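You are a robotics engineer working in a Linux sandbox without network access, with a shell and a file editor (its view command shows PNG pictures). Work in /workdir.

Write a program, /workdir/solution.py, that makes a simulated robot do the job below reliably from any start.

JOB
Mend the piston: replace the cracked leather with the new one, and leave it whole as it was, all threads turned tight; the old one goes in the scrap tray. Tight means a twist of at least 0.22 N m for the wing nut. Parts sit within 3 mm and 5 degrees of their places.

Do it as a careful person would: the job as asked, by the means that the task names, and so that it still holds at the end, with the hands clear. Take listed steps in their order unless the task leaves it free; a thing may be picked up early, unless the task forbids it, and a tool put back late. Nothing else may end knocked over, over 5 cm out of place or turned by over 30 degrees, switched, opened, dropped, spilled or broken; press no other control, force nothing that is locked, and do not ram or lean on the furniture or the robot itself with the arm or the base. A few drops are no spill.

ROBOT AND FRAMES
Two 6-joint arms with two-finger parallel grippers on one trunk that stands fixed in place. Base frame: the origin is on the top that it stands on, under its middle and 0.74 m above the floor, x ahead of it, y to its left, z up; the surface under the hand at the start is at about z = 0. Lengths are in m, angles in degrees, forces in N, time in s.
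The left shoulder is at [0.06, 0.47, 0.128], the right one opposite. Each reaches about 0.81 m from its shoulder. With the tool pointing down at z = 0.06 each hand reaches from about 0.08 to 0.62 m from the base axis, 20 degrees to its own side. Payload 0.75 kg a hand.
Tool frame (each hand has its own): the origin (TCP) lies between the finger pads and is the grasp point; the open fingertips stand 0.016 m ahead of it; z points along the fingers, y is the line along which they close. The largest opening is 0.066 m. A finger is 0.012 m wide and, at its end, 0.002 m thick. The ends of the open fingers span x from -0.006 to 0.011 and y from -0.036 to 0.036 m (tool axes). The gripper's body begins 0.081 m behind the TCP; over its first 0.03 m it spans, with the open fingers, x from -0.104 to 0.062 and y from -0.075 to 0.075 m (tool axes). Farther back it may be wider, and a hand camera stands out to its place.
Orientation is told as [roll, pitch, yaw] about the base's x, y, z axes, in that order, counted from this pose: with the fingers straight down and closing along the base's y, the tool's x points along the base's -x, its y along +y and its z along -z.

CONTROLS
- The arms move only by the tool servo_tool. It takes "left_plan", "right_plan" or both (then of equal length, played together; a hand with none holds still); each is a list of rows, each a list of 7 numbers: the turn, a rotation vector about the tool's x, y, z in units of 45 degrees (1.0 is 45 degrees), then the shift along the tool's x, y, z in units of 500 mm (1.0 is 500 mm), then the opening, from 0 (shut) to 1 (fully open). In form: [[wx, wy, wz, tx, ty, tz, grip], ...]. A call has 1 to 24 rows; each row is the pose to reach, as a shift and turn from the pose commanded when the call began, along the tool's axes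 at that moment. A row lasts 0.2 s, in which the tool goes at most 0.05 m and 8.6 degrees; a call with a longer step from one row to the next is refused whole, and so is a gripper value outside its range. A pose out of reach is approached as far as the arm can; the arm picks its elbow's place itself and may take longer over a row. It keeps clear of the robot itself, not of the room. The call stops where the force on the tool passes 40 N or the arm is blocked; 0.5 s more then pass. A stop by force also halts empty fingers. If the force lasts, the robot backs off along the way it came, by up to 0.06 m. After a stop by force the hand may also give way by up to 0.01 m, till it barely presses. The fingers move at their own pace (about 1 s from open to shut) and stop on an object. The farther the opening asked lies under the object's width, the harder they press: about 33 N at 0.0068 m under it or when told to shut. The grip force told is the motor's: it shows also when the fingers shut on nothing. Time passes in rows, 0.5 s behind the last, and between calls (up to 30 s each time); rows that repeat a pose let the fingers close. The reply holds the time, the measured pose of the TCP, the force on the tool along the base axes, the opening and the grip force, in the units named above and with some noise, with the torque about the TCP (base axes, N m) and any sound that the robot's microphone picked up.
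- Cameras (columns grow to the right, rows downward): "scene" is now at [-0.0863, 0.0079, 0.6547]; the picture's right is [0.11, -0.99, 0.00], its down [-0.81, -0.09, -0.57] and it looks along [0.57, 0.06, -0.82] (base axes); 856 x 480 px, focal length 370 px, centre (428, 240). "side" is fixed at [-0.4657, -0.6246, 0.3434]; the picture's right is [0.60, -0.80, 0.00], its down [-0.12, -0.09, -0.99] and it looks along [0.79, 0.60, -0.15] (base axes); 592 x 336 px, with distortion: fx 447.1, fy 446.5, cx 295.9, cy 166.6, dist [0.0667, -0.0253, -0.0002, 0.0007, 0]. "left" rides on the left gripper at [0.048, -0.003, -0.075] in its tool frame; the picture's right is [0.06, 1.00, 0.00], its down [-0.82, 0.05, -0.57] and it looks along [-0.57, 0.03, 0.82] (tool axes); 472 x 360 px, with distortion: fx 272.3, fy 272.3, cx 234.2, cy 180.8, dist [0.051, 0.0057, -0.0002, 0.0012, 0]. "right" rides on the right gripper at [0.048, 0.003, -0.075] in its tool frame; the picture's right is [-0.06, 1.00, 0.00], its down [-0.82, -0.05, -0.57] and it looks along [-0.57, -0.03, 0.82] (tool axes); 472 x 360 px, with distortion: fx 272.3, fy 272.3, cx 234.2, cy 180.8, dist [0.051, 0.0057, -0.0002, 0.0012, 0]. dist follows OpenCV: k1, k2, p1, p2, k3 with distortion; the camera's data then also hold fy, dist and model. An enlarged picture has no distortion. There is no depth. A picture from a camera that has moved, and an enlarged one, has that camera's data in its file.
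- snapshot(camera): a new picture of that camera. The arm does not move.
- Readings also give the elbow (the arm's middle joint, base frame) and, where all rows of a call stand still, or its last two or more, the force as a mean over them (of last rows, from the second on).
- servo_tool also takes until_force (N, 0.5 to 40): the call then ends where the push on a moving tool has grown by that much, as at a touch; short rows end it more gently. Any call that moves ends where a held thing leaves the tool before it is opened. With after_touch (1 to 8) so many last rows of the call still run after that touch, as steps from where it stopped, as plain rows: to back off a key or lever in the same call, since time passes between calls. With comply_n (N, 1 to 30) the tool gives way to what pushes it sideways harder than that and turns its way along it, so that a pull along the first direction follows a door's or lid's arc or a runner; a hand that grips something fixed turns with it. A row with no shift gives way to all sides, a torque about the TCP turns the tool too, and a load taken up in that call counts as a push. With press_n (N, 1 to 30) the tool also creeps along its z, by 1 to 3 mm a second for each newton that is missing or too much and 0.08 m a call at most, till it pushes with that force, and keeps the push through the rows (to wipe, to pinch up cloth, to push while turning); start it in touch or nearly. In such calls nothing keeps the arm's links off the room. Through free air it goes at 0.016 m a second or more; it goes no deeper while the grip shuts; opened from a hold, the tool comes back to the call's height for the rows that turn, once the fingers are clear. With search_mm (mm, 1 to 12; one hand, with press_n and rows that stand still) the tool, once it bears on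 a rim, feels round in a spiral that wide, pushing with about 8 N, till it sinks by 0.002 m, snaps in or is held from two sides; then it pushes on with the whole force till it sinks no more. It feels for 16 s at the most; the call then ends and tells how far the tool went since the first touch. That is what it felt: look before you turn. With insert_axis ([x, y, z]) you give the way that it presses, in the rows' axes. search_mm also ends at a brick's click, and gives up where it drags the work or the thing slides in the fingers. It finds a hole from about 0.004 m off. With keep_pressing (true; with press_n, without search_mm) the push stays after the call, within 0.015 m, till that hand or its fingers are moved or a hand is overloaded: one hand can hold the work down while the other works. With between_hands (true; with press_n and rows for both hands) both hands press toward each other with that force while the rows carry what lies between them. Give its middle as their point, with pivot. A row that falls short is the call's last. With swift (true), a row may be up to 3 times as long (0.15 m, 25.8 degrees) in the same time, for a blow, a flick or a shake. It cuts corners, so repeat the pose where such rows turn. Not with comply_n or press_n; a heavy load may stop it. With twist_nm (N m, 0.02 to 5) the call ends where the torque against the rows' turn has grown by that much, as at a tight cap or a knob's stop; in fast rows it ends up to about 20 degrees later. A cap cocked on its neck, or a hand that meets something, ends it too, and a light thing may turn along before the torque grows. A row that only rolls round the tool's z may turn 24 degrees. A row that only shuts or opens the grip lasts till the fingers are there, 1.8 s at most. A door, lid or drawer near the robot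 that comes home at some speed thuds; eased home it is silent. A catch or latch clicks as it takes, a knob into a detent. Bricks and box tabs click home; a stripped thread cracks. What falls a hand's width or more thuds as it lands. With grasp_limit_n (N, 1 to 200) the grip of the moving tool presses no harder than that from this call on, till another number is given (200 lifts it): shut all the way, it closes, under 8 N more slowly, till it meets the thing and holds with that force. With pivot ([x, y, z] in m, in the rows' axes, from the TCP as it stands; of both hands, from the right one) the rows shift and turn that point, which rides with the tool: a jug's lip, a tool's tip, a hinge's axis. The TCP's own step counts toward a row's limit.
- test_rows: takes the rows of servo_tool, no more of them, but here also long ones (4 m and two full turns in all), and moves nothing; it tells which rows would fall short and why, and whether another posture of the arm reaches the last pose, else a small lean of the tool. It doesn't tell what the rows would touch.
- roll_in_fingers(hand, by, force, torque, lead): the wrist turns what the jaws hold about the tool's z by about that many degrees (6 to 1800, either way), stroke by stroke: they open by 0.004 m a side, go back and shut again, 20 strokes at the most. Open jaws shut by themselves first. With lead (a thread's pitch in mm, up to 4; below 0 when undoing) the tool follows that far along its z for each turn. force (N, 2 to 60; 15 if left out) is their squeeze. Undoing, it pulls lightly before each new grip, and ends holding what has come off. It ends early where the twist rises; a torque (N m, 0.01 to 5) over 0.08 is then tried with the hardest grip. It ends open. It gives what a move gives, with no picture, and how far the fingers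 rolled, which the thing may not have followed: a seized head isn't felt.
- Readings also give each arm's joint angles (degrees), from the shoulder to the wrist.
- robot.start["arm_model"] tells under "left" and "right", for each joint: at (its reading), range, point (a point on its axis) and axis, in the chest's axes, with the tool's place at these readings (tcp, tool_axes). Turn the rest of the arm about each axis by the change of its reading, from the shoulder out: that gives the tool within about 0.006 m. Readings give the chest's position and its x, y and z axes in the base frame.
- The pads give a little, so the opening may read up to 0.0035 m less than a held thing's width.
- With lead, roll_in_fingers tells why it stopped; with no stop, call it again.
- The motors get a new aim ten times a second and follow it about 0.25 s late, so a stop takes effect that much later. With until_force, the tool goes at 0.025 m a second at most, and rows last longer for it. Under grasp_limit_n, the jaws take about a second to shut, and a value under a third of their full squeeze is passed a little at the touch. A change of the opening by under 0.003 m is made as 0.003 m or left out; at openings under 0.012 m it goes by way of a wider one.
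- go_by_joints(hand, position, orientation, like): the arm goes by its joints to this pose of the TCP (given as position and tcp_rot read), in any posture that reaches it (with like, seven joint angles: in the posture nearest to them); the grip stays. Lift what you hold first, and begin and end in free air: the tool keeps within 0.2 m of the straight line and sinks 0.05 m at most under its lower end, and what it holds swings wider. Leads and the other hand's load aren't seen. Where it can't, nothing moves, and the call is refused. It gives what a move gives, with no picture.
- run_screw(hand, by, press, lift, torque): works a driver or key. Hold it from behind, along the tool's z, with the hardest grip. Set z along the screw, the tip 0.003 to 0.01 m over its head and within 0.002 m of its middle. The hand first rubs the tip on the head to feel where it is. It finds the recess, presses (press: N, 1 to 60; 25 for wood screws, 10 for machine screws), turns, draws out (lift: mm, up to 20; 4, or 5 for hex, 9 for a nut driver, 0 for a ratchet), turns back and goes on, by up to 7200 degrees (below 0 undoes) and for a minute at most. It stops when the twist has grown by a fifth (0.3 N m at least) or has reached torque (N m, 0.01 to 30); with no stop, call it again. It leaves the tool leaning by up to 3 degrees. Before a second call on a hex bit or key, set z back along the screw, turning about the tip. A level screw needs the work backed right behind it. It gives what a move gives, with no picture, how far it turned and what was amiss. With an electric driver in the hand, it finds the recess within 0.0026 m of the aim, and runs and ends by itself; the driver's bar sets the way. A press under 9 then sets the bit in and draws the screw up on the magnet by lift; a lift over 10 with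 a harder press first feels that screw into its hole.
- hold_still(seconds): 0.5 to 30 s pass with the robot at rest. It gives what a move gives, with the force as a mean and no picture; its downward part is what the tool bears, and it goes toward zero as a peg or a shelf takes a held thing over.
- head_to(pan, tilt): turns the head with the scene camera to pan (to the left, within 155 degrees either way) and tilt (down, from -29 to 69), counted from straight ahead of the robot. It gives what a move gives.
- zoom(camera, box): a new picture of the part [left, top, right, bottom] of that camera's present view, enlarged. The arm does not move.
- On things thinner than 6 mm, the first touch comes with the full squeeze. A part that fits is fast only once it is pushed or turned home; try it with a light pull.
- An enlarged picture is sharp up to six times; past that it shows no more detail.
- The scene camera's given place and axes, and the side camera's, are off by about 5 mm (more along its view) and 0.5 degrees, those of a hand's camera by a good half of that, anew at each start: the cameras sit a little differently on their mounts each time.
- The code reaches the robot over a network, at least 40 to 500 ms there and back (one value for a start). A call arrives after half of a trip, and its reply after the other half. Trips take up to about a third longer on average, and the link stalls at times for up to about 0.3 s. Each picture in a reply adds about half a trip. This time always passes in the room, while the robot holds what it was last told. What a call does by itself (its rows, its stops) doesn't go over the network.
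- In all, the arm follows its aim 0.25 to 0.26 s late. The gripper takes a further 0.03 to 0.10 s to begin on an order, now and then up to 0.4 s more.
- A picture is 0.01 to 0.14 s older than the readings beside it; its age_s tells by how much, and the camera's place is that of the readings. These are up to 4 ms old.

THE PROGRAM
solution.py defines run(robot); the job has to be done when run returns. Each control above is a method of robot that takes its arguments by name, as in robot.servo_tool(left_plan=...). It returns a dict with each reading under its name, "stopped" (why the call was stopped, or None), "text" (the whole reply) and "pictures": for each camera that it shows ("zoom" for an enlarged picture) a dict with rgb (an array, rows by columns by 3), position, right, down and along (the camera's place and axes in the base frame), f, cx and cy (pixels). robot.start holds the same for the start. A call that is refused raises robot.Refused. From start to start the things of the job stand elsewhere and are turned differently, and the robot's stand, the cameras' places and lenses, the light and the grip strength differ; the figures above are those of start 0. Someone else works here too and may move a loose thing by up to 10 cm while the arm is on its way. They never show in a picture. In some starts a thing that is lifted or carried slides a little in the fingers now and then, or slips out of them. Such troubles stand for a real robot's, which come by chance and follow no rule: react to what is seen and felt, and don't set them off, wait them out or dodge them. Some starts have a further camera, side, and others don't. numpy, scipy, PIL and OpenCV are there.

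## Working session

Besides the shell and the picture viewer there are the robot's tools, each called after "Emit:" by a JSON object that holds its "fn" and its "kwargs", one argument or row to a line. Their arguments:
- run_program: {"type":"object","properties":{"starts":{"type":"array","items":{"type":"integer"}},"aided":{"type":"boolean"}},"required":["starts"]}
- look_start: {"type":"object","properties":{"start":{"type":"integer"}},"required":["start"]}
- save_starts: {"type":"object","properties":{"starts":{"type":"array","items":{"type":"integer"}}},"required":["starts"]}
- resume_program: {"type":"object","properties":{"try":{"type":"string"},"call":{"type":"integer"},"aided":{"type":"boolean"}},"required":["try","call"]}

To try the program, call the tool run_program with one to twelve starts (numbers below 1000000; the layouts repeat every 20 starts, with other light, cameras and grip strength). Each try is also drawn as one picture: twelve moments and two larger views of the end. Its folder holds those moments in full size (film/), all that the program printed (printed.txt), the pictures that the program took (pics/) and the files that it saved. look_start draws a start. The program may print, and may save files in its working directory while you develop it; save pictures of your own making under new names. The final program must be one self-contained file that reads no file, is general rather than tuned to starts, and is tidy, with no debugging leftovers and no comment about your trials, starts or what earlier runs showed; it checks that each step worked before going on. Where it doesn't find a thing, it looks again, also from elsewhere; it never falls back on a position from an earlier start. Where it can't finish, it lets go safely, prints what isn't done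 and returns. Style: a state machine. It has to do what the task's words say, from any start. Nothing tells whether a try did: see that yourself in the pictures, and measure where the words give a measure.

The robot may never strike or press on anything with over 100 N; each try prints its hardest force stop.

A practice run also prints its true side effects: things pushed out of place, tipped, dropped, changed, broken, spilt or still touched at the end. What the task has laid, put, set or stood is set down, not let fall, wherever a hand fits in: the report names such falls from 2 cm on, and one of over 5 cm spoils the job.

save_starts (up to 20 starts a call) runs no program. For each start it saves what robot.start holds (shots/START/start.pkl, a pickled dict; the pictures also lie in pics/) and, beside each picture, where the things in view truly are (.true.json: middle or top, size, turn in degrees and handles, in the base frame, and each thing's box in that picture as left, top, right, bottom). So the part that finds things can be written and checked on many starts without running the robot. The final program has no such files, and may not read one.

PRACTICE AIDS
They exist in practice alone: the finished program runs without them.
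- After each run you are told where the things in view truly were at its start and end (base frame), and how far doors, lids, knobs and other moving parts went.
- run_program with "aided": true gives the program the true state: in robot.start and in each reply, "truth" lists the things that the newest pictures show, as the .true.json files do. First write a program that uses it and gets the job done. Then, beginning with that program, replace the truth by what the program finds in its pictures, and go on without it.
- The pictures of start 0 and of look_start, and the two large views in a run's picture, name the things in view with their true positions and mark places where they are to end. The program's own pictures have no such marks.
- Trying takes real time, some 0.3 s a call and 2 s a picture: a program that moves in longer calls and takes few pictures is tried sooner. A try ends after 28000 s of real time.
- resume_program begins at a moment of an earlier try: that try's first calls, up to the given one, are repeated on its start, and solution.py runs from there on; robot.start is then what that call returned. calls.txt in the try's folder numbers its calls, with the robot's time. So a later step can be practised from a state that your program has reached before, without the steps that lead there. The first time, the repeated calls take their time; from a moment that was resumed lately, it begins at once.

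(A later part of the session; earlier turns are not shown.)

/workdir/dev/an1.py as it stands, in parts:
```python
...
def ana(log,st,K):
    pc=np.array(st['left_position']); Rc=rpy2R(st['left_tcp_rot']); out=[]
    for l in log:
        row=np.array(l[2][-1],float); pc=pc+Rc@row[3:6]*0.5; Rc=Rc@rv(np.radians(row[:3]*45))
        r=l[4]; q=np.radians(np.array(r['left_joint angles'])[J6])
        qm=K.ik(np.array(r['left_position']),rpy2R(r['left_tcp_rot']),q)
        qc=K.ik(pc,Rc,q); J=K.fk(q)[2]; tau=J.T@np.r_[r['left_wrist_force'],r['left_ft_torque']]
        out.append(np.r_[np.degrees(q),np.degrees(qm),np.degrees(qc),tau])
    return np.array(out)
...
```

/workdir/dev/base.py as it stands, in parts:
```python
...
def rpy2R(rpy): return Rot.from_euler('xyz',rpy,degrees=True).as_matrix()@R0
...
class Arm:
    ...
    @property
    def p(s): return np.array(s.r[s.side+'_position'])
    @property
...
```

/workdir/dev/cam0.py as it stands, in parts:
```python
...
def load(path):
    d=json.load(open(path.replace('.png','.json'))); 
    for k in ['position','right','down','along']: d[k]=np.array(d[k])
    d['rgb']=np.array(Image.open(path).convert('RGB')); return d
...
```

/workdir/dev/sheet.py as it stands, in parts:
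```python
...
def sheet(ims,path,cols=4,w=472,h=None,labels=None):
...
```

```bash
cd /workdir; cat > dev/an2.py <<'EOF'
import sys; sys.path.insert(0,'dev')
from base import *; from kin import *; from sheet import *
import cv2
from scipy import ndimage as ndi
from scipy.optimize import least_squares
np.set_printoptions(precision=2,suppress=True,linewidth=200)
def circle(c,r,n):
    a=np.arange(n)*2*np.pi/n
    return np.array(c)+r*np.c_[np.cos(a),np.sin(a),0*a], np.c_[-np.sin(a),np.cos(a),0*a]
def seg(a,b,n):
    a=np.array(a,float);b=np.array(b,float); t=(np.arange(n)+.5)[:,None]/n
    return a+t*(b-a), np.tile((b-a)/np.linalg.norm(b-a),(n,1))
def tensor(rgb,s):
    im=cv2.GaussianBlur(np.log(rgb.astype(np.float32)+25),(0,0),s)
    gx=cv2.Sobel(im,cv2.CV_32F,1,0)/8*s; gy=cv2.Sobel(im,cv2.CV_32F,0,1)/8*s
    return np.dstack([(gx*gx).sum(2),(gx*gy).sum(2),(gy*gy).sum(2)])
def proj(pic,Rc,pc,X):
    c=(X-pc)@Rc.T; return c[...,:2]/c[...,2:]*pic['f']+[pic['cx']-.5,pic['cy']-.5]
def model(g):
    parts=[circle([sx*g[0],sy*g[1],g[2]],g[3],24) for sx in (-1,1) for sy in (-1,1)]
    parts+=[circle([0,0,g[4]],g[5],40),circle([0,0,g[6]],g[7],20),circle([0,0,0.080],0.028,60)]
    return np.vstack([p[0] for p in parts]),np.vstack([p[1] for p in parts])
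G=np.array([.028,.048,.031,.004,.122,.0066,.119,.0035])
def normals(pic,Rc,pc,X,T):
    u=proj(pic,Rc,pc,X); t=proj(pic,Rc,pc,X+T*1e-4)-u; t/=np.linalg.norm(t,axis=1)[:,None]
    return u,np.c_[-t[:,1],t[:,0]]
def edges(S,u,n,k):
    d=np.arange(-k,k+.01,.5); q=(u[:,None]+d[None,:,None]*n[:,None]).astype(np.float32)
    s=cv2.remap(S,q[...,0],q[...,1],cv2.INTER_LINEAR)
    a=s[...,0]*n[:,:1]**2+2*s[...,1]*n[:,:1]*n[:,1:]+s[...,2]*n[:,1:]**2; tr=s[...,0]+s[...,2]
    e=np.sqrt(np.maximum(a,0))*(a>0.8*tr)
    pk=(e[:,1:-1]>=e[:,:-2])&(e[:,1:-1]>e[:,2:])&(e[:,1:-1]>0.02)
    sc=pk*np.minimum(e[:,1:-1],0.1)*np.exp(-(d[1:-1]/k)**2); i=sc.argmax(1)+1; r=np.arange(len(u))
    y0,y1,y2=e[r,i-1],e[r,i],e[r,i+1]; off=np.clip(0.5*(y0-y2)/(y0-2*y1+y2-1e-9),-.5,.5)
    return u+n*(d[i]+.5*off)[:,None], sc.max(1)>0
def solve(pic,P,G):
    Rc=np.array([pic['right'],pic['down'],pic['along']]); Rc=Rot.from_matrix(Rc).as_matrix(); pc=pic['position']-P
    X,T=model(G); S=tensor(pic['rgb'],2.0); best=(-1,)
    tr=S[...,0]+S[...,2]+0.02**2; C=(S[...,0]-S[...,2])/tr; D=2*S[...,1]/tr
    for yaw in range(-8,9,2):
      for dz in (-0.015,-0.0075,0,.0075):
        R1=Rc@rv([0,0,np.radians(yaw)]).T; p1=rv([0,0,np.radians(yaw)])@pc+[0,0,dz]
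        u,n=normals(pic,R1,p1,X,T); u=np.round(u).astype(int); acc=np.zeros((161,161))
        Cp=np.pad(C,300);Dp=np.pad(D,300)
        for (a,b),(nx,ny) in zip(u,n):
            acc+=Cp[b+220:b+381,a+220:a+381]*(nx*nx-ny*ny)+Dp[b+220:b+381,a+220:a+381]*2*nx*ny
        j=np.unravel_index(acc.argmax(),acc.shape)
        if acc[j]>best[0]: best=(acc[j],R1,p1,j[1]-80,j[0]-80,u.mean(0))
    _,R1,p1,du,dv,um=best
    a=np.r_[(um-[pic['cx'],pic['cy']])/pic['f'],1]; b=a+np.r_[du,dv,0]/pic['f']; a/=np.linalg.norm(a); b/=np.linalg.norm(b)
    R1=rv(np.cross(a,b))@R1; S=tensor(pic['rgb'],1.0)
    for k in (8,6,4,3,2,2,2):
        u,n=normals(pic,R1,p1,X,T); q,ok=edges(S,u,n,k)
        f=lambda x:(((proj(pic,R1@rv(x[:3]).T,p1+x[3:]*.1,X)-q)*n).sum(1))[ok]
        x=least_squares(f,np.zeros(6),loss='cauchy',f_scale=k/4).x; res=f(x); R1=R1@rv(x[:3]).T; p1=p1+x[3:]*.1
    return R1,p1,Rc,pc,(q,n,ok),res
if __name__=='__main__':
  allobs=[]
  for st in (0,5):
    log,shots,P,am=pickle.load(open(f'runs/004_start{st}/log.pkl','rb')); ims=[]; out=[]
    for s in shots[5:]:
        pic=s[2]; R1,p1,Rc,pc,ob,res=solve(pic,P,G)
        r=s[1]; Rt=rpy2R(r['left_tcp_rot']); pt=np.array(r['left_position'])-P
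        dR=R1.T@Rc; tcp=p1+dR@(pt-pc)
        print(np.array(r['left_joint angles'])[J6],'rot',Rot.from_matrix(dR).as_rotvec(degrees=True),'tcp',(tcp-pt)*1000,ob[2].sum(),np.median(np.abs(res)).round(2),np.array(r['left_wrist_force']))
        im=pic['rgb'].copy()
        for u in proj(pic,R1,p1,model(G)[0]): cv2.circle(im,tuple(np.round(u).astype(int)),0,(0,255,0),-1)
        ims.append(im); allobs.append((pic,R1,p1,ob)); out.append((r,Rc,pc,R1,p1))
    pickle.dump((out,P,am),open(f'dev/pnp{st}.pkl','wb'))
    sheet([ims[i] for i in (0,1,8,11,13,19)],f'pics/a{st}.png',cols=3)
  pickle.dump(allobs,open('dev/allobs.pkl','wb'))
EOF
python3 dev/an2.py
```

```text
[63.5 22.6 63.9 -0.2 93.4 63.4] rot [-2.3   0.88  8.41] tcp [-1.13 -7.2   2.36] 120 0.57 [-5.5 11.9 -4.8]
[63.5 22.6 69.9  0.3 87.5 63.4] rot [-2.75  3.58 -0.91] tcp [-1.23 -6.93 -0.8 ] 83 0.45 [ 1.3 -3.7  3.9]
[63.4 22.7 63.9  0.  93.6 63.3] rot [-2.29  1.    8.6 ] tcp [-1.04 -7.26  2.07] 115 0.56 [-5.4  9.4 -5.1]
[63.9 22.7 64.3  0.  93.2 64.2] rot [-0.72 -0.77  6.4 ] tcp [ -5.6  -10.42   6.51] 130 0.38 [ 5.6 -6.3  3.5]
[63.4 22.6 64.4  0.1 93.5 63.3] rot [-1.51  0.15  7.56] tcp [-2.89 -8.8   4.46] 123 0.44 [ 2.3 -6.4  0.4]
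[63.  21.6 65.7  0.1 92.9 63. ] rot [-2.79  0.93  0.02] tcp [-1.55 -5.83  0.82] 114 0.47 [  6.3 -14.2   4.3]
[63.6 21.6 64.2 -0.1 93.2 63.5] rot [-1.02 -0.51  6.2 ] tcp [-5.08 -9.8   7.18] 124 0.45 [-4.5 10.1 -4. ]
[66.8 20.1 68.4  0.1 92.  66.7] rot [-1.53 -1.54  4.12] tcp [-5.06 -8.27 -0.54] 175 0.32 [  6.  -12.8   3.5]
[70.5 16.9 72.6  0.  90.2 70.5] rot [-1.64 -1.32  4.21] tcp [-5.3  -8.17 -0.72] 173 0.43 [ 2.  -6.   0.5]
[67.3  6.1 87.9  0.  86.1 67.2] rot [-1.81 -1.32  4.11] tcp [-4.68 -7.33 -0.14] 138 0.41 [  2.9 -10.5   3.7]
[71.9 26.1 58.5  0.  95.4 71.7] rot [-1.61 -1.43  3.99] tcp [-5.99 -8.1  -1.17] 167 0.5 [-4.5 11.8 -5.2]
[72.9 17.1 83.9  0.1 78.9 73.2] rot [-1.73 -1.1   3.99] tcp [-5.01 -7.88 -0.55] 163 0.41 [ 2.7 -7.6 -0.7]
[ 63.3  24.7  50.9   0.2 104.3  63.1] rot [-1.46 -1.15  4.29] tcp [-3.94 -8.21  0.46] 178 0.39 [-7.2 12.5 -8. ]
[ 63.3  22.5  64.2   0.   93.3 108.7] rot [-2.95 -0.05 10.06] tcp [-1.61 -9.07  8.85] 103 0.32 [  6.3 -12.7   3.7]
[ 63.5  22.3  64.3  -0.1  93.3 153.5] rot [-1.41 -0.57  9.35] tcp [  0.42 -10.8    6.85] 104 0.33 [-1.1  1.2 -4.4]
[63.4 22.2 64.1  0.2 93.4 63.4] rot [-1.45  0.11  7.28] tcp [-3.15 -8.89  4.84] 130 0.49 [-3.2  7.  -5.6]
[63.3 22.3 63.9  0.  93.5 18.1] rot [-1.32  0.93 -0.17] tcp [-4.23 -5.47  8.84] 113 0.27 [-1.7  4.6 -2.1]
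[ 63.4  22.5  64.1  -0.1  93.3 -26.6] rot [-0.88 -0.62  4.56] tcp [-3.87 -4.58  7.16] 129 0.38 [-1.8  3.8 -0.4]
[ 63.5  22.6  64.3   0.   93.3 -71.7] rot [-0.91 -1.19  4.61] tcp [-2.63 -6.16 -0.08] 156 0.49 [-2.1  3.8 -2.2]
[  63.5   22.7   64.2   -0.2   93.3 -115.8] rot [-2.47 -1.2   5.89] tcp [ 0.57 -4.13  6.82] 129 0.38 [-1.4  2.4 -0.6]
[ 63.5  22.7  64.1   0.2  93.3 -26.8] rot [-0.82 -0.71  4.43] tcp [-4.09 -4.81  7.28] 129 0.4 [-0.1 -0.7  0.2]
[63.3 22.6 64.1 -0.1 93.3 63.5] rot [-2.16  0.9   8.71] tcp [-1.07 -7.38  2.49] 116 0.5 [ 2.1 -3.6  1.6]
[ 61.   45.8  23.4   0.  110.8  61. ] rot [-0.12  0.44  2.38] tcp [1.84 1.46 4.73] 160 0.44 [-6.8 12.8 -4.1]
[ 61.1  40.9  38.6   0.1 100.3  61. ] rot [-0.18 -0.11  1.79] tcp [1.3  0.88 3.42] 154 0.36 [ 10.  -16.6   3.7]
[ 61.1  45.9  23.    0.1 110.8  60.9] rot [-0.21  0.39  2.35] tcp [1.86 1.39 4.74] 160 0.41 [ 0.2 -1.6  3.4]
[ 61.4  45.5  28.   -0.1 108.3  61.5] rot [-0.26 -0.19  2.24] tcp [0.99 1.48 3.77] 161 0.53 [ 10.4 -17.5   4.8]
[ 61.1  45.3  24.6   0.  109.9  61. ] rot [-0.16  0.36  2.32] tcp [1.79 1.68 4.52] 168 0.42 [  7.2 -13.6   4.1]
[ 60.7  43.   28.8   0.2 108.3  60.9] rot [-0.24  0.35  2.18] tcp [2.06 1.7  4.71] 171 0.42 [-1.5  2.3 -4.6]
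[ 61.1  45.3  24.6  -0.1 110.   60.8] rot [-0.27  0.05  2.08] tcp [1.16 1.72 4.02] 159 0.47 [-7.8 14.1 -5.5]
[ 64.   38.3  37.9   0.1 103.9  64. ] rot [ 0.31 -0.03  2.19] tcp [1.26 0.03 4.48] 171 0.37 [  5.2 -10.5   1.4]
[ 67.   33.4  46.    0.1 100.3  67. ] rot [ 0.19 -0.13  2.08] tcp [ 1.92 -0.01  3.4 ] 160 0.31 [  7.  -15.8   4.3]
[64.  19.4 68.8  0.1 91.8 63.7] rot [-0.32  0.37  1.73] tcp [3.98 1.64 3.37] 111 0.29 [  3.5 -10.    2.2]
[ 68.3  49.9  13.1  -0.3 115.7  68.1] rot [-0.44 -0.05  2.14] tcp [0.73 2.4  4.44] 164 0.48 [-1.4  3.2  0.1]
[69.1 30.5 62.7  0.2 86.9 68.9] rot [0.21 0.29 2.11] tcp [ 2.41 -1.07  4.77] 163 0.25 [ 3.  -7.7 -0.9]
[ 62.5  46.1  13.8   0.5 118.1  62.8] rot [-0.3   0.11  2.12] tcp [1.   2.89 3.92] 173 0.33 [-1.   1.   1.3]
[ 60.9  46.   23.4  -0.1 110.9 106.1] rot [-0.15 -0.58  1.91] tcp [0.76 2.91 5.03] 150 0.47 [-4.8  8.5 -5.5]
[ 61.1  45.9  24.1  -0.1 110.4 151.2] rot [-0.5  -0.41  3.27] tcp [ 1.51  3.22 10.96] 128 0.49 [-0.1  0.1 -4.5]
[ 61.1  44.7  21.9   0.  111.7  60.7] rot [0.28 0.01 2.33] tcp [0.66 0.55 3.57] 169 0.4 [-6.6 12.2 -5.4]
[ 61.1  45.7  23.9   0.  110.7  15.9] rot [-0.4   0.31  2.21] tcp [-0.26  1.75  5.05] 143 0.46 [-7.8 12.5 -5.5]
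[ 61.   45.7  22.7   0.  111.4 -29. ] rot [0.33 0.84 2.34] tcp [-0.85  1.43  5.18] 129 0.35 [ 4.3 -7.7  4.1]
[ 61.   45.7  21.5   0.  111.9 -74.1] rot [-0.01  0.16  2.14] tcp [-2.73  4.27  5.12] 150 0.41 [-6.7 10.8 -4.5]
[  61.    45.7   23.6   -0.2  110.7 -118.1] rot [0.08 0.44 2.16] tcp [-0.98  5.22  4.69] 158 0.39 [-5.1  8.3 -5.9]
[ 61.1  45.6  23.1   0.1 111.  -29. ] rot [0.48 0.78 2.3 ] tcp [-0.9   0.88  5.39] 125 0.35 [-2.5  4.5 -4.8]
[ 61.1  45.2  22.   -0.1 111.7  60.9] rot [-0.37  0.23  2.24] tcp [1.17 2.28 4.42] 172 0.45 [-5.5 10.5 -5.1]
```

View /workdir/pics/a0.png

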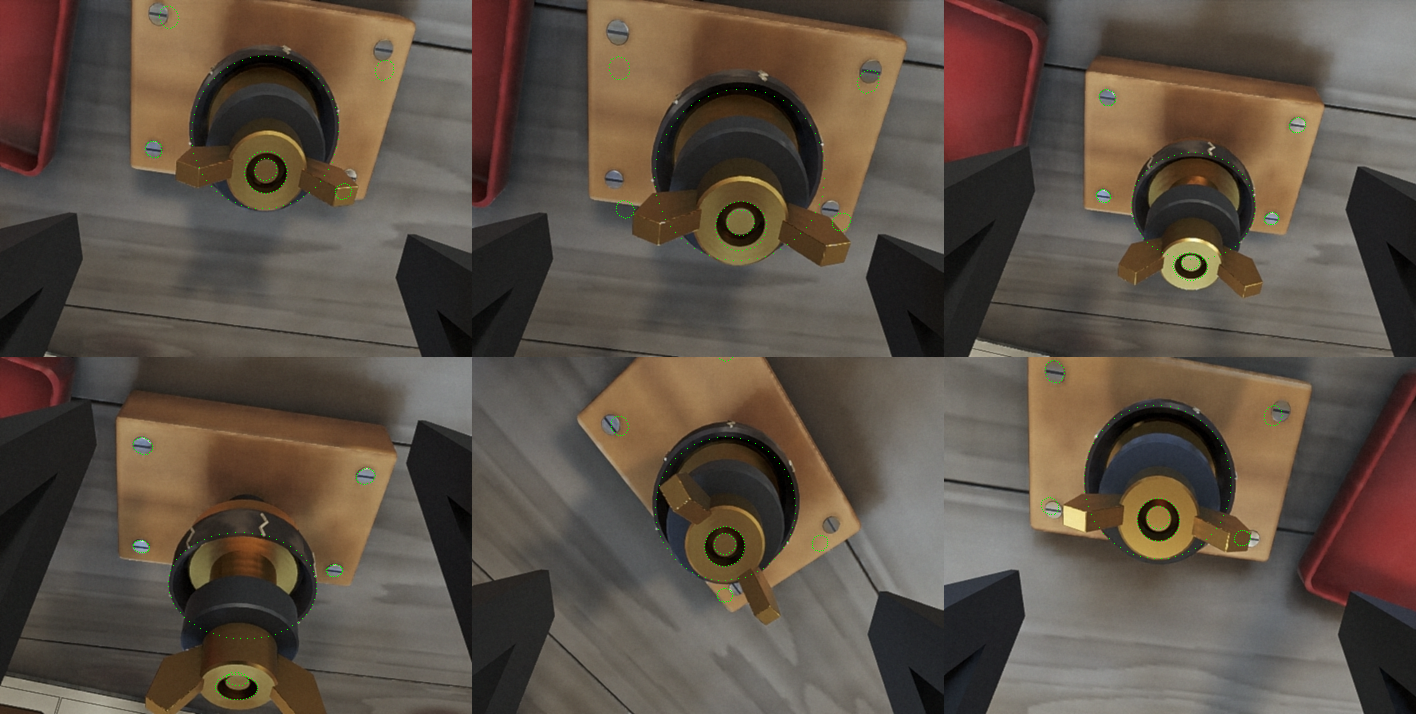

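```bash
cd /workdir; python3 - <<'EOF'
import re
s=open('dev/an2.py').read()
s=s.replace("X,T=model(G); S=tensor(pic['rgb'],2.0)","X,T=block(); S=tensor(pic['rgb'],2.0)")
s=s.replace("def normals(","""def block():
    parts=[circle([sx*.028,sy*.048,.031],.004,12) for sx in (-1,1) for sy in (-1,1)]
    c=[[-.04,-.06,.03],[.04,-.06,.03],[.04,.06,.03],[-.04,.06,.03]]
    parts+=[seg(c[i],c[(i+1)%4],12) for i in range(4)]
    return np.vstack([p[0] for p in parts]),np.vstack([p[1] for p in parts])
def normals(""")
s=s.replace("for k in (8,6,4,3,2,2,2):\n","for it,k in enumerate((8,6,4,3,8,5,3,2,2,2)):\n        if it==4: X,T=model(G)\n")
s=s.replace(",circle([0,0,0.080],0.028,60)]","]")
open('dev/an2.py','w').write(s)
EOF
python3 dev/an2.py; cat > dev/an3.py <<'EOF'
from an2 import *
obs=pickle.load(open('dev/allobs.pkl','rb'))
def f(x):
    g=G.copy(); g[[0,2,3,5,6,7]]+=x[:6]*1e-3; X,T=model(g); o=[]
    for i,(pic,R1,p1,(q,n,ok)) in enumerate(obs):
        y=x[6+6*i:12+6*i]; o.append(((proj(pic,R1@rv(y[:3]).T,p1+y[3:]*.1,X)-q)*n).sum(1)[ok])
    return np.concatenate(o)
r=least_squares(f,np.zeros(6+6*len(obs)),loss='cauchy',f_scale=.5,max_nfev=15,x_scale='jac')
print(G[[0,2,3,5,6,7]]*1e3+r.x[:6],np.median(np.abs(r.fun)))
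EOF
python3 dev/an3.py
```

```text
[63.5 22.6 63.9 -0.2 93.4 63.4] rot [-1.54 -1.46  4.23] tcp [-4.88 -8.05 -0.06] 125 0.52 [-5.5 11.9 -4.8]
[63.5 22.6 69.9  0.3 87.5 63.4] rot [-1.21 -1.45  4.2 ] tcp [-4.6  -8.96  0.12] 131 0.37 [ 1.3 -3.7  3.9]
[63.4 22.7 63.9  0.  93.6 63.3] rot [-2.27 -0.35  4.29] tcp [-1.78 -5.83  0.16] 107 0.46 [-5.4  9.4 -5.1]
[63.9 22.7 64.3  0.  93.2 64.2] rot [-1.11 -1.38  4.21] tcp [-4.62 -9.26  0.08] 122 0.48 [ 5.6 -6.3  3.5]
[63.4 22.6 64.4  0.1 93.5 63.3] rot [-1.55 -1.49  4.19] tcp [-4.78 -7.98  0.35] 118 0.44 [ 2.3 -6.4  0.4]
[63.  21.6 65.7  0.1 92.9 63. ] rot [-1.54 -1.42  4.13] tcp [-4.63 -7.84  0.42] 122 0.44 [  6.3 -14.2   4.3]
[63.6 21.6 64.2 -0.1 93.2 63.5] rot [-1.61 -1.42  4.21] tcp [-4.9  -7.92  0.18] 125 0.41 [-4.5 10.1 -4. ]
[66.8 20.1 68.4  0.1 92.  66.7] rot [-1.55 -1.54  4.11] tcp [-5.07 -8.14 -0.61] 136 0.31 [  6.  -12.8   3.5]
[70.5 16.9 72.6  0.  90.2 70.5] rot [-1.26 -1.28  4.33] tcp [-4.88 -9.49 -1.17] 136 0.37 [ 2.  -6.   0.5]
[67.3  6.1 87.9  0.  86.1 67.2] rot [-1.78 -1.32  4.11] tcp [-4.66 -7.39 -0.28] 113 0.36 [  2.9 -10.5   3.7]
[71.9 26.1 58.5  0.  95.4 71.7] rot [-3.73  0.62  3.71] tcp [-1.53 -1.19  4.36] 92 0.37 [-4.5 11.8 -5.2]
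[72.9 17.1 83.9  0.1 78.9 73.2] rot [-0.43  0.83  4.98] tcp [ -1.51 -12.17   3.36] 106 0.53 [ 2.7 -7.6 -0.7]
[ 63.3  24.7  50.9   0.2 104.3  63.1] rot [-1.47 -1.6   4.29] tcp [-5.58 -8.23  0.01] 127 0.39 [-7.2 12.5 -8. ]
[ 63.3  22.5  64.2   0.   93.3 108.7] rot [-1.28 -1.78  4.34] tcp [-3.8  -9.15  0.23] 103 0.43 [  6.3 -12.7   3.7]
[ 63.5  22.3  64.3  -0.1  93.3 153.5] rot [-1.09 -1.47  4.17] tcp [-2.37 -9.27  0.19] 116 0.38 [-1.1  1.2 -4.4]
[63.4 22.2 64.1  0.2 93.4 63.4] rot [-1.22 -1.32  4.36] tcp [-4.25 -9.1  -0.2 ] 124 0.49 [-3.2  7.  -5.6]
[63.3 22.3 63.9  0.  93.5 18.1] rot [-1.18 -1.57  4.19] tcp [-5.51 -7.76 -0.37] 89 0.37 [-1.7  4.6 -2.1]
[ 63.4  22.5  64.1  -0.1  93.3 -26.6] rot [-3.01 -0.53  3.85] tcp [-1.93 -1.06 -2.59] 62 0.34 [-1.8  3.8 -0.4]
[ 63.5  22.6  64.3   0.   93.3 -71.7] rot [-2.39 -1.33  4.32] tcp [-2.9  -1.78 -1.18] 76 0.32 [-2.1  3.8 -2.2]
[  63.5   22.7   64.2   -0.2   93.3 -115.8] rot [-1.37 -1.24  4.28] tcp [-1.4  -5.57 -0.58] 118 0.35 [-1.4  2.4 -0.6]
[ 63.5  22.7  64.1   0.2  93.3 -26.8] rot [-2.49 -1.28  4.19] tcp [-4.46 -2.54 -1.57] 62 0.34 [-0.1 -0.7  0.2]
[63.3 22.6 64.1 -0.1 93.3 63.5] rot [-1.55 -1.48  4.32] tcp [-4.81 -7.94  0.22] 123 0.48 [ 2.1 -3.6  1.6]
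[ 61.   45.8  23.4   0.  110.8  61. ] rot [0.24 0.09 2.43] tcp [0.9  0.29 4.56] 116 0.43 [-6.8 12.8 -4.1]
[ 61.1  40.9  38.6   0.1 100.3  61. ] rot [ 0.22 -0.03  1.99] tcp [ 1.49 -0.26  3.42] 116 0.36 [ 10.  -16.6   3.7]
[ 61.1  45.9  23.    0.1 110.8  60.9] rot [0.18 0.09 2.37] tcp [1.08 0.16 4.34] 118 0.42 [ 0.2 -1.6  3.4]
[ 61.4  45.5  28.   -0.1 108.3  61.5] rot [ 0.24 -0.14  2.29] tcp [1.22 0.12 3.6 ] 120 0.45 [ 10.4 -17.5   4.8]
[ 61.1  45.3  24.6   0.  109.9  61. ] rot [0.18 0.01 2.38] tcp [0.9  0.51 3.86] 119 0.43 [  7.2 -13.6   4.1]
[ 60.7  43.   28.8   0.2 108.3  60.9] rot [0.14 0.02 2.26] tcp [0.99 0.44 4.94] 122 0.36 [-1.5  2.3 -4.6]
[ 61.1  45.3  24.6  -0.1 110.   60.8] rot [1.49 0.92 2.37] tcp [ 4.1  -3.83  3.45] 93 0.44 [-7.8 14.1 -5.5]
[ 64.   38.3  37.9   0.1 103.9  64. ] rot [ 0.22 -0.08  2.15] tcp [1.32 0.15 3.83] 130 0.34 [  5.2 -10.5   1.4]
[ 67.   33.4  46.    0.1 100.3  67. ] rot [ 0.21 -0.12  2.06] tcp [ 2.07 -0.05  3.22] 131 0.27 [  7.  -15.8   4.3]
[64.  19.4 68.8  0.1 91.8 63.7] rot [-0.31  0.37  1.73] tcp [3.96 1.62 3.46] 91 0.29 [  3.5 -10.    2.2]
[ 68.3  49.9  13.1  -0.3 115.7  68.1] rot [0.13 0.1  2.36] tcp [1.62 0.33 3.72] 130 0.37 [-1.4  3.2  0.1]
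[69.1 30.5 62.7  0.2 86.9 68.9] rot [0.24 0.31 2.11] tcp [ 2.47 -1.18  4.79] 129 0.23 [ 3.  -7.7 -0.9]
[ 62.5  46.1  13.8   0.5 118.1  62.8] rot [0.26 0.03 2.23] tcp [0.69 0.7  4.01] 134 0.26 [-1.   1.   1.3]
[ 60.9  46.   23.4  -0.1 110.9 106.1] rot [1.59 0.37 2.56] tcp [ 3.66 -2.87  4.76] 82 0.49 [-4.8  8.5 -5.5]
[ 61.1  45.9  24.1  -0.1 110.4 151.2] rot [ 2.23 -0.09  2.17] tcp [ 1.99 -2.79  4.3 ] 62 0.37 [-0.1  0.1 -4.5]
[ 61.1  44.7  21.9   0.  111.7  60.7] rot [1.69 0.15 2.62] tcp [ 1.38 -4.51  3.17] 114 0.4 [-6.6 12.2 -5.4]
[ 61.1  45.7  23.9   0.  110.7  15.9] rot [-0.34  0.21  2.3 ] tcp [-0.27  1.63  4.24] 98 0.49 [-7.8 12.5 -5.5]
[ 61.   45.7  22.7   0.  111.4 -29. ] rot [0.79 0.9  1.84] tcp [-1.3   3.77 15.02] 86 0.24 [ 4.3 -7.7  4.1]
[ 61.   45.7  21.5   0.  111.9 -74.1] rot [-0.69  1.17  2.25] tcp [0.33 6.64 3.83] 89 0.61 [-6.7 10.8 -4.5]
[  61.    45.7   23.6   -0.2  110.7 -118.1] rot [2.14 0.48 1.94] tcp [-0.88 -1.09  3.43] 98 0.41 [-5.1  8.3 -5.9]
[ 61.1  45.6  23.1   0.1 111.  -29. ] rot [0.83 0.04 1.87] tcp [-2.66  3.19 14.22] 91 0.27 [-2.5  4.5 -4.8]
[ 61.1  45.2  22.   -0.1 111.7  60.9] rot [0.18 0.06 2.29] tcp [0.66 0.47 4.37] 124 0.44 [-5.5 10.5 -5.1]
[ 27.89  30.74   4.05   6.21 120.05   3.79] 0.2611870978274156
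```

```bash
cd /workdir; cat > solution.py <<'EOF'
import sys; sys.path.insert(0,'/workdir/dev')
from base import *; from kin import *
np.set_printoptions(precision=2,suppress=True,linewidth=200)
def run(robot):
    log=[]
    L=Arm(robot,'left',log); K=Kin(robot.start['arm_model']['left'],np.array(robot.start['chest position']))
    P=np.array([t['centre'] for t in robot.start['truth'] if t['name']=='wing nut'][0] if isinstance(robot.start['truth'],list) else [t['centre'] for t in robot.start['truth']['things'] if t['name']=='wing nut'][0]); P[2]=0
    print(type(robot.start['truth']))
    pc=L.p.copy(); Rc=L.R.copy()
    def meas(): return K.ik(L.p,L.R,np.radians(np.array(L.r['left_joint angles'])[J6]))
    def send(qs):
        nonlocal pc,Rc
        rows=[]
        for q in qs:
            p,R,_=K.fk(q); rows.append(list(Rot.from_matrix(Rc.T@R).as_rotvec(degrees=True)/45)+list(Rc.T@(p-pc)/0.5)+[1.0])
        L.rows(rows); pc,Rc=p,R
    q0=K.ik(P+[-0.02,0.01,0.19],rpy2R([0,0,0]),meas()); qs=meas()
    send([qs+(q0-qs)*(i+1)/10 for i in range(10)]); cur=q0
    sg=np.array([1,1,-1,1,1,1])
    for n in (1,3,6):
      for a in (2,-2,2,-2):
        q=q0+np.radians(a)*sg*[0.5,1,1,0.5,0.5,0.5]
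        if n==1: send([(cur+q)/2,q])
        else: send([cur+(q-cur)*np.sin((i+1)/n*np.pi/2) for i in range(n)])
        cur=q; a1=np.degrees(q-meas()); F=L.r['left_wrist_force']
        L.r=robot.hold_still(seconds=1.0)
        print(n,a,a1,np.degrees(q-meas()),F,L.r['left_wrist_force'])
    for a in (2,2.1,2.2,2.3,2.4,2.5,2.6,2.7,2.8):
        q=q0+np.radians(a)*sg; send([cur+(q-cur)*np.sin((i+1)/3*np.pi/2) for i in range(3)]); cur=q
        print(a,np.degrees(q-meas()),L.r['left_wrist_force'])
EOF
```

```text
(no output)
```

Emit:
{"fn": "run_program", "kwargs": {
  "starts": [0,5,6],
  "aided": true
}}

```text
start 0: the program ran to its end; ended at 50 s after 34 calls; force stops 0; side effects: none; picture: runs/005_start0/film.png
truly, at the start (base frame, m): new leather middle [0.258, 0.278, 0.009], turned 70.0 degrees; brass spreader middle [0.27, 0.05, 0.079], turned -90.0 degrees; iron valve weight middle [0.27, 0.05, 0.099], turned -90.0 degrees; wing nut middle [0.27, 0.05, 0.12], turned -90.0 degrees; cracked leather middle [0.27, 0.05, 0.071], turned -90.0 degrees; scrap tray top [0.255, -0.112, 0.004], turned -103.0 degrees; piston leaflet middle [0.566, -0.022, 0.133], turned -99.0 degrees; scrap tray middle [0.255, -0.112, 0.013], turned -103.0 degrees
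truly, at the end (base frame, m): new leather middle [0.258, 0.278, 0.009], turned 70.0 degrees; brass spreader middle [0.27, 0.05, 0.079], turned -90.0 degrees; iron valve weight middle [0.27, 0.05, 0.099], turned -90.0 degrees; wing nut middle [0.27, 0.05, 0.12], turned -90.0 degrees; cracked leather middle [0.27, 0.05, 0.071], turned -90.0 degrees; scrap tray top [0.255, -0.112, 0.004], turned -103.0 degrees; scrap tray middle [0.255, -0.112, 0.013], turned -103.0 degrees; piston leaflet middle [0.566, -0.022, 0.133], turned -99.0 degrees
<class 'list'>
1 2 [-0.03  0.46 -0.56  0.64  0.18 -0.13] [-0.02  0.44 -0.52  0.42  0.17 -0.12] [-4.8, 13.9, -6.6] [-2.8, 9.3, -2.7]
1 -2 [-0.29 -1.88  0.81  0.06 -0.54 -0.32] [-0.25 -1.77  0.62  0.06 -0.44 -0.28] [5.7, -13.1, 4.2] [4.7, -13.3, 3.0]
1 2 [ 0.07  0.42 -0.53  0.37  0.06  0.08] [ 0.01  0.35 -0.4   0.37  0.01  0.02] [-4.9, 12.3, -4.7] [-5.2, 11.9, -5.5]
1 -2 [-0.25 -1.81  0.73  0.16 -0.48 -0.19] [-0.18 -1.68  0.54  0.16 -0.19 -0.22] [6.3, -12.8, 4.3] [5.6, -12.0, 3.9]
3 2 [ 0.03  0.27 -0.23  0.46 -0.04  0.03] [-0.03  0.3  -0.22  0.51  0.05 -0.02] [-5.2, 13.3, -6.7] [-4.5, 11.0, -4.8]
3 -2 [-0.33 -1.7   0.51  0.15 -0.37 -0.27] [-0.3  -1.47  0.22  0.16 -0.08 -0.24] [5.6, -13.8, 3.4] [3.7, -9.4, 1.7]
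3 2 [-0.02  0.2  -0.23  0.46  0.02 -0.01] [-0.04  0.13 -0.05  0.46 -0.07 -0.03] [-4.6, 13.4, -5.2] [-5.7, 11.3, -4.4]
3 -2 [-0.3  -1.96  0.96  0.06 -0.6  -0.23] [-0.31 -1.73  0.61  0.11 -0.35 -0.25] [5.8, -14.2, 4.0] [5.5, -12.9, 2.6]
6 2 [ 0.03  0.27 -0.22  0.46 -0.06  0.03] [ 0.03  0.28 -0.17  0.42 -0.02  0.04] [-5.4, 12.6, -4.8] [-3.7, 11.3, -3.9]
6 -2 [-0.28 -1.75  0.6   0.07 -0.23 -0.21] [-0.27 -1.74  0.58  0.11 -0.31 -0.21] [5.5, -13.4, 3.7] [5.1, -11.9, 2.6]
6 2 [ 0.01  0.2  -0.2   0.5  -0.09  0.02] [ 0.    0.17 -0.1   0.46 -0.07  0.01] [-5.1, 13.5, -6.0] [-5.2, 10.5, -4.8]
6 -2 [-0.25 -1.82  0.65  0.07 -0.43 -0.18] [-0.22 -1.77  0.58  0.07 -0.4  -0.15] [5.8, -13.2, 3.3] [5.5, -11.8, 2.7]
2 [ 0.01  0.23 -0.13  0.51 -0.24 -0.08] [-4.7, 12.2, -5.4]
2.1 [ 0.09  0.3  -0.23  0.48 -0.06  0.01] [-4.7, 11.4, -5.4]
2.2 [-0.01  0.34 -0.18  0.57 -0.04 -0.1 ] [-3.6, 9.9, -3.0]
2.3 [-0.08  0.37 -0.21  0.67  0.06 -0.17] [-3.2, 7.3, -1.7]
2.4 [ 0.01  0.04  0.1   0.23 -0.36 -0.08] [-5.2, 12.6, -4.5]
2.5 [ 0.1   0.1   0.1   0.33 -0.32  0.01] [-3.3, 7.6, -1.7]
2.6 [ 0.05  0.17  0.04  0.43 -0.23 -0.04] [-2.6, 6.9, -2.4]
2.7 [ 0.01  0.3  -0.05  0.52 -0.16 -0.09] [0.0, 3.5, -0.3]
2.8 [-0.01  0.32 -0.09  0.62 -0.03 -0.1 ] [-0.5, 3.7, -0.2]

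start 5: the program ran to its end; ended at 49 s after 34 calls; force stops 0; side effects: none; picture: runs/005_start5/film.png
truly, at the start (base frame, m): new leather middle [0.407, 0.064, 0.009], turned 50.0 degrees; brass spreader middle [0.32, 0.0, 0.079], turned -90.0 degrees; iron valve weight middle [0.32, 0.0, 0.099], turned -90.0 degrees; wing nut middle [0.32, 0.0, 0.12], turned -90.0 degrees; cracked leather middle [0.32, 0.0, 0.071], turned -90.0 degrees; scrap tray top [0.417, -0.264, 0.004], turned -79.0 degrees; scrap tray middle [0.417, -0.264, 0.013], turned -79.0 degrees; piston leaflet middle [0.628, 0.121, 0.133], turned -100.0 degrees
truly, at the end (base frame, m): new leather middle [0.407, 0.064, 0.009], turned 50.0 degrees; brass spreader middle [0.32, 0.0, 0.079], turned -90.0 degrees; iron valve weight middle [0.32, 0.0, 0.099], turned -90.0 degrees; wing nut middle [0.32, 0.0, 0.12], turned -90.0 degrees; cracked leather middle [0.32, 0.0, 0.071], turned -90.0 degrees; scrap tray top [0.417, -0.264, 0.004], turned -79.0 degrees; scrap tray middle [0.417, -0.264, 0.013], turned -79.0 degrees; piston leaflet middle [0.628, 0.121, 0.133], turned -100.0 degrees
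<class 'list'>
1 2 [ 0.05  0.6  -0.21  0.27  0.03  0.11] [ 0.01  0.5  -0.04  0.27 -0.04  0.07] [-7.9, 14.9, -6.2] [-7.3, 14.0, -5.3]
1 -2 [-0.19 -1.96  0.96 -0.25 -0.73 -0.16] [-0.17 -1.94  0.96 -0.2  -0.85 -0.14] [9.2, -18.0, 5.7] [8.5, -16.5, 5.5]
1 2 [ 0.28  0.93 -0.78 -0.09  0.31  0.18] [ 0.16  0.45  0.12 -0.   -0.28  0.07] [-7.8, 15.7, -6.0] [-7.5, 15.7, -6.7]
1 -2 [-0.14 -1.88  0.82 -0.35 -0.5  -0.24] [-0.11 -1.77  0.67 -0.35 -0.47 -0.21] [8.4, -16.3, 5.4] [8.5, -15.8, 3.7]
3 2 [ 0.19  0.53 -0.09  0.18 -0.07  0.04] [ 0.16  0.46  0.05  0.18 -0.14  0.  ] [-7.8, 16.4, -5.9] [-6.5, 13.4, -5.2]
3 -2 [-0.18 -1.84  0.69 -0.26 -0.36 -0.27] [-0.16 -1.78  0.62 -0.26 -0.36 -0.34] [8.4, -16.9, 4.8] [8.1, -15.7, 3.8]
3 2 [ 0.19  0.71 -0.49  0.18  0.15  0.14] [ 0.17  0.75 -0.54  0.14  0.25  0.12] [-6.5, 16.1, -5.5] [-6.7, 13.7, -4.4]
3 -2 [-0.08 -1.9   0.73 -0.3  -0.48 -0.07] [-0.09 -1.73  0.46 -0.21 -0.33 -0.07] [8.2, -17.6, 5.9] [7.3, -15.7, 5.3]
6 2 [ 0.05  0.95 -0.74  0.36  0.25  0.04] [ 0.05  1.   -0.86  0.32  0.41  0.02] [-5.4, 11.3, -2.6] [-2.2, 4.5, 0.7]
6 -2 [-0.29 -2.    0.87  0.11 -0.64 -0.22] [-0.27 -1.97  0.86  0.11 -0.66 -0.2 ] [8.5, -17.2, 5.5] [7.8, -15.6, 4.2]
6 2 [ 0.08  0.47  0.11  0.36 -0.34  0.16] [ 0.08  0.53  0.    0.32 -0.21  0.15] [-6.7, 12.8, -4.5] [-5.6, 11.3, -3.6]
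6 -2 [ 0.03 -2.    0.92 -0.39 -0.61  0.03] [ 0.03 -1.9   0.75 -0.3  -0.5   0.05] [10.1, -17.2, 4.5] [8.7, -16.3, 6.0]
2 [ 0.17  0.84 -0.58  0.3   0.37  0.25] [-6.5, 14.3, -5.6]
2.1 [ 0.2   0.41  0.07  0.29 -0.24  0.16] [-7.3, 15.0, -5.3]
2.2 [ 0.1   0.49  0.03  0.39 -0.16  0.06] [-3.0, 7.3, -1.8]
2.3 [ 0.19  0.59 -0.08  0.26 -0.05  0.1 ] [-2.6, 6.4, -0.6]
2.4 [ 0.23  0.68 -0.2   0.36  0.08  0.14] [-3.0, 5.0, -1.4]
2.5 [ 0.16  0.74 -0.29  0.45  0.22  0.07] [0.1, -0.9, 2.8]
2.6 [ 0.09  0.37  0.18  0.43 -0.27 -0.12] [-7.0, 16.1, -6.1]
2.7 [ 0.18  0.52  0.    0.31 -0.13  0.03] [-6.6, 15.3, -5.9]
2.8 [ 0.1   0.5   0.09  0.41 -0.11  0.13] [-1.2, 3.3, 1.8]

start 6: the program ran to its end; ended at 54 s after 34 calls; force stops 0; side effects: none; picture: runs/005_start6/film.png
truly, at the start (base frame, m): new leather middle [0.116, 0.306, 0.009], turned 133.0 degrees; brass spreader middle [0.17, 0.15, 0.079], turned -90.0 degrees; iron valve weight middle [0.17, 0.15, 0.099], turned -90.0 degrees; wing nut middle [0.17, 0.15, 0.12], turned -90.0 degrees; cracked leather middle [0.17, 0.15, 0.071], turned -90.0 degrees; scrap tray top [0.164, -0.12, 0.004], turned -116.0 degrees; piston leaflet middle [0.444, 0.212, 0.133], turned -87.0 degrees
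truly, at the end (base frame, m): new leather middle [0.116, 0.306, 0.009], turned 133.0 degrees; brass spreader middle [0.17, 0.15, 0.079], turned -90.0 degrees; iron valve weight middle [0.17, 0.15, 0.099], turned -90.0 degrees; wing nut middle [0.17, 0.15, 0.12], turned -90.0 degrees; cracked leather middle [0.17, 0.15, 0.071], turned -90.0 degrees; scrap tray top [0.164, -0.12, 0.004], turned -116.0 degrees; scrap tray middle [0.164, -0.12, 0.013], turned -116.0 degrees; piston leaflet middle [0.444, 0.212, 0.133], turned -87.0 degrees
<class 'list'>
1 2 [-0.42  0.2  -0.71  1.26  0.12 -0.45] [-0.48  0.15 -0.61  1.26  0.08 -0.42] [-1.0, 6.9, -4.4] [-1.6, 6.5, -3.3]
1 -2 [-0.51 -1.39  0.2   0.65 -0.37 -0.79] [-0.45 -1.26 -0.05  0.62 -0.15 -0.73] [2.6, -8.0, 3.0] [1.2, -7.1, 2.7]
1 2 [-0.24  0.11 -0.89  1.17  0.38 -0.17] [-0.31  0.07 -0.75  1.17  0.28 -0.23] [-1.1, 7.3, -4.0] [-1.6, 6.2, -4.2]
1 -2 [-0.41 -1.41  0.12  0.58 -0.4  -0.68] [-0.35 -1.17 -0.09  0.84 -0.23 -0.57] [2.0, -9.0, 3.5] [1.6, -7.7, 2.9]
3 2 [-0.37  0.09 -0.81  1.14  0.41 -0.29] [-0.39  0.02 -0.7   1.14  0.37 -0.31] [-2.0, 7.8, -4.6] [-0.6, 7.3, -3.4]
3 -2 [-0.37 -1.49  0.19  0.65 -0.26 -0.65] [-0.31 -1.41  0.11  0.65 -0.25 -0.59] [2.1, -8.5, 3.1] [1.5, -7.2, 1.4]
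3 2 [-0.27  0.13 -0.68  1.02  0.31 -0.27] [-0.29  0.07 -0.57  1.02  0.27 -0.29] [-0.7, 8.0, -3.8] [-1.8, 7.2, -3.8]
3 -2 [-0.51 -1.45  0.32  0.78 -0.49 -0.6 ] [-0.48 -1.27  0.13  0.84 -0.35 -0.59] [2.1, -8.3, 2.9] [2.8, -7.7, 1.8]
6 2 [-0.31  0.03 -0.57  1.06  0.11 -0.52] [-0.31  0.05 -0.55  1.04  0.17 -0.51] [-2.3, 8.9, -4.9] [-1.2, 6.2, -3.7]
6 -2 [-0.33 -1.4   0.21  0.68 -0.46 -0.51] [-0.31 -1.35  0.13  0.68 -0.44 -0.49] [2.7, -8.1, 1.9] [2.9, -7.7, 1.7]
6 2 [-0.26  0.16 -0.71  1.04  0.22 -0.46] [-0.31  0.19 -0.71  1.01  0.28 -0.51] [-1.4, 6.4, -3.4] [-0.9, 5.7, -2.1]
6 -2 [-0.49 -1.55  0.29  0.68 -0.39 -0.37] [-0.48 -1.52  0.24  0.68 -0.37 -0.36] [2.2, -8.1, 2.5] [1.2, -6.3, 1.1]
2 [-0.16 -0.01 -0.73  0.97  0.22 -0.09] [-2.2, 7.1, -3.9]
2.1 [-0.17  0.07 -0.64  0.97  0.12 -0.09] [-0.9, 8.5, -4.6]
2.2 [-0.2   0.06 -0.63  1.08  0.14 -0.22] [-1.9, 7.2, -2.9]
2.3 [-0.25  0.12 -0.71  1.18  0.26 -0.27] [-1.0, 6.8, -4.5]
2.4 [-0.16  0.01 -0.41  0.81 -0.04 -0.11] [-1.5, 5.1, -2.2]
2.5 [-0.14  0.14 -0.53  0.89  0.13  0.  ] [-0.8, 5.2, -2.3]
2.6 [-0.27  0.25 -0.61  0.98  0.22 -0.12] [0.5, 4.0, -2.6]
2.7 [-0.26  0.35 -0.72  1.07  0.32 -0.11] [-0.1, 3.6, -0.1]
2.8 [-0.38  0.17 -0.75  0.71  0.34 -0.25] [-2.5, 7.4, -4.2]
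```

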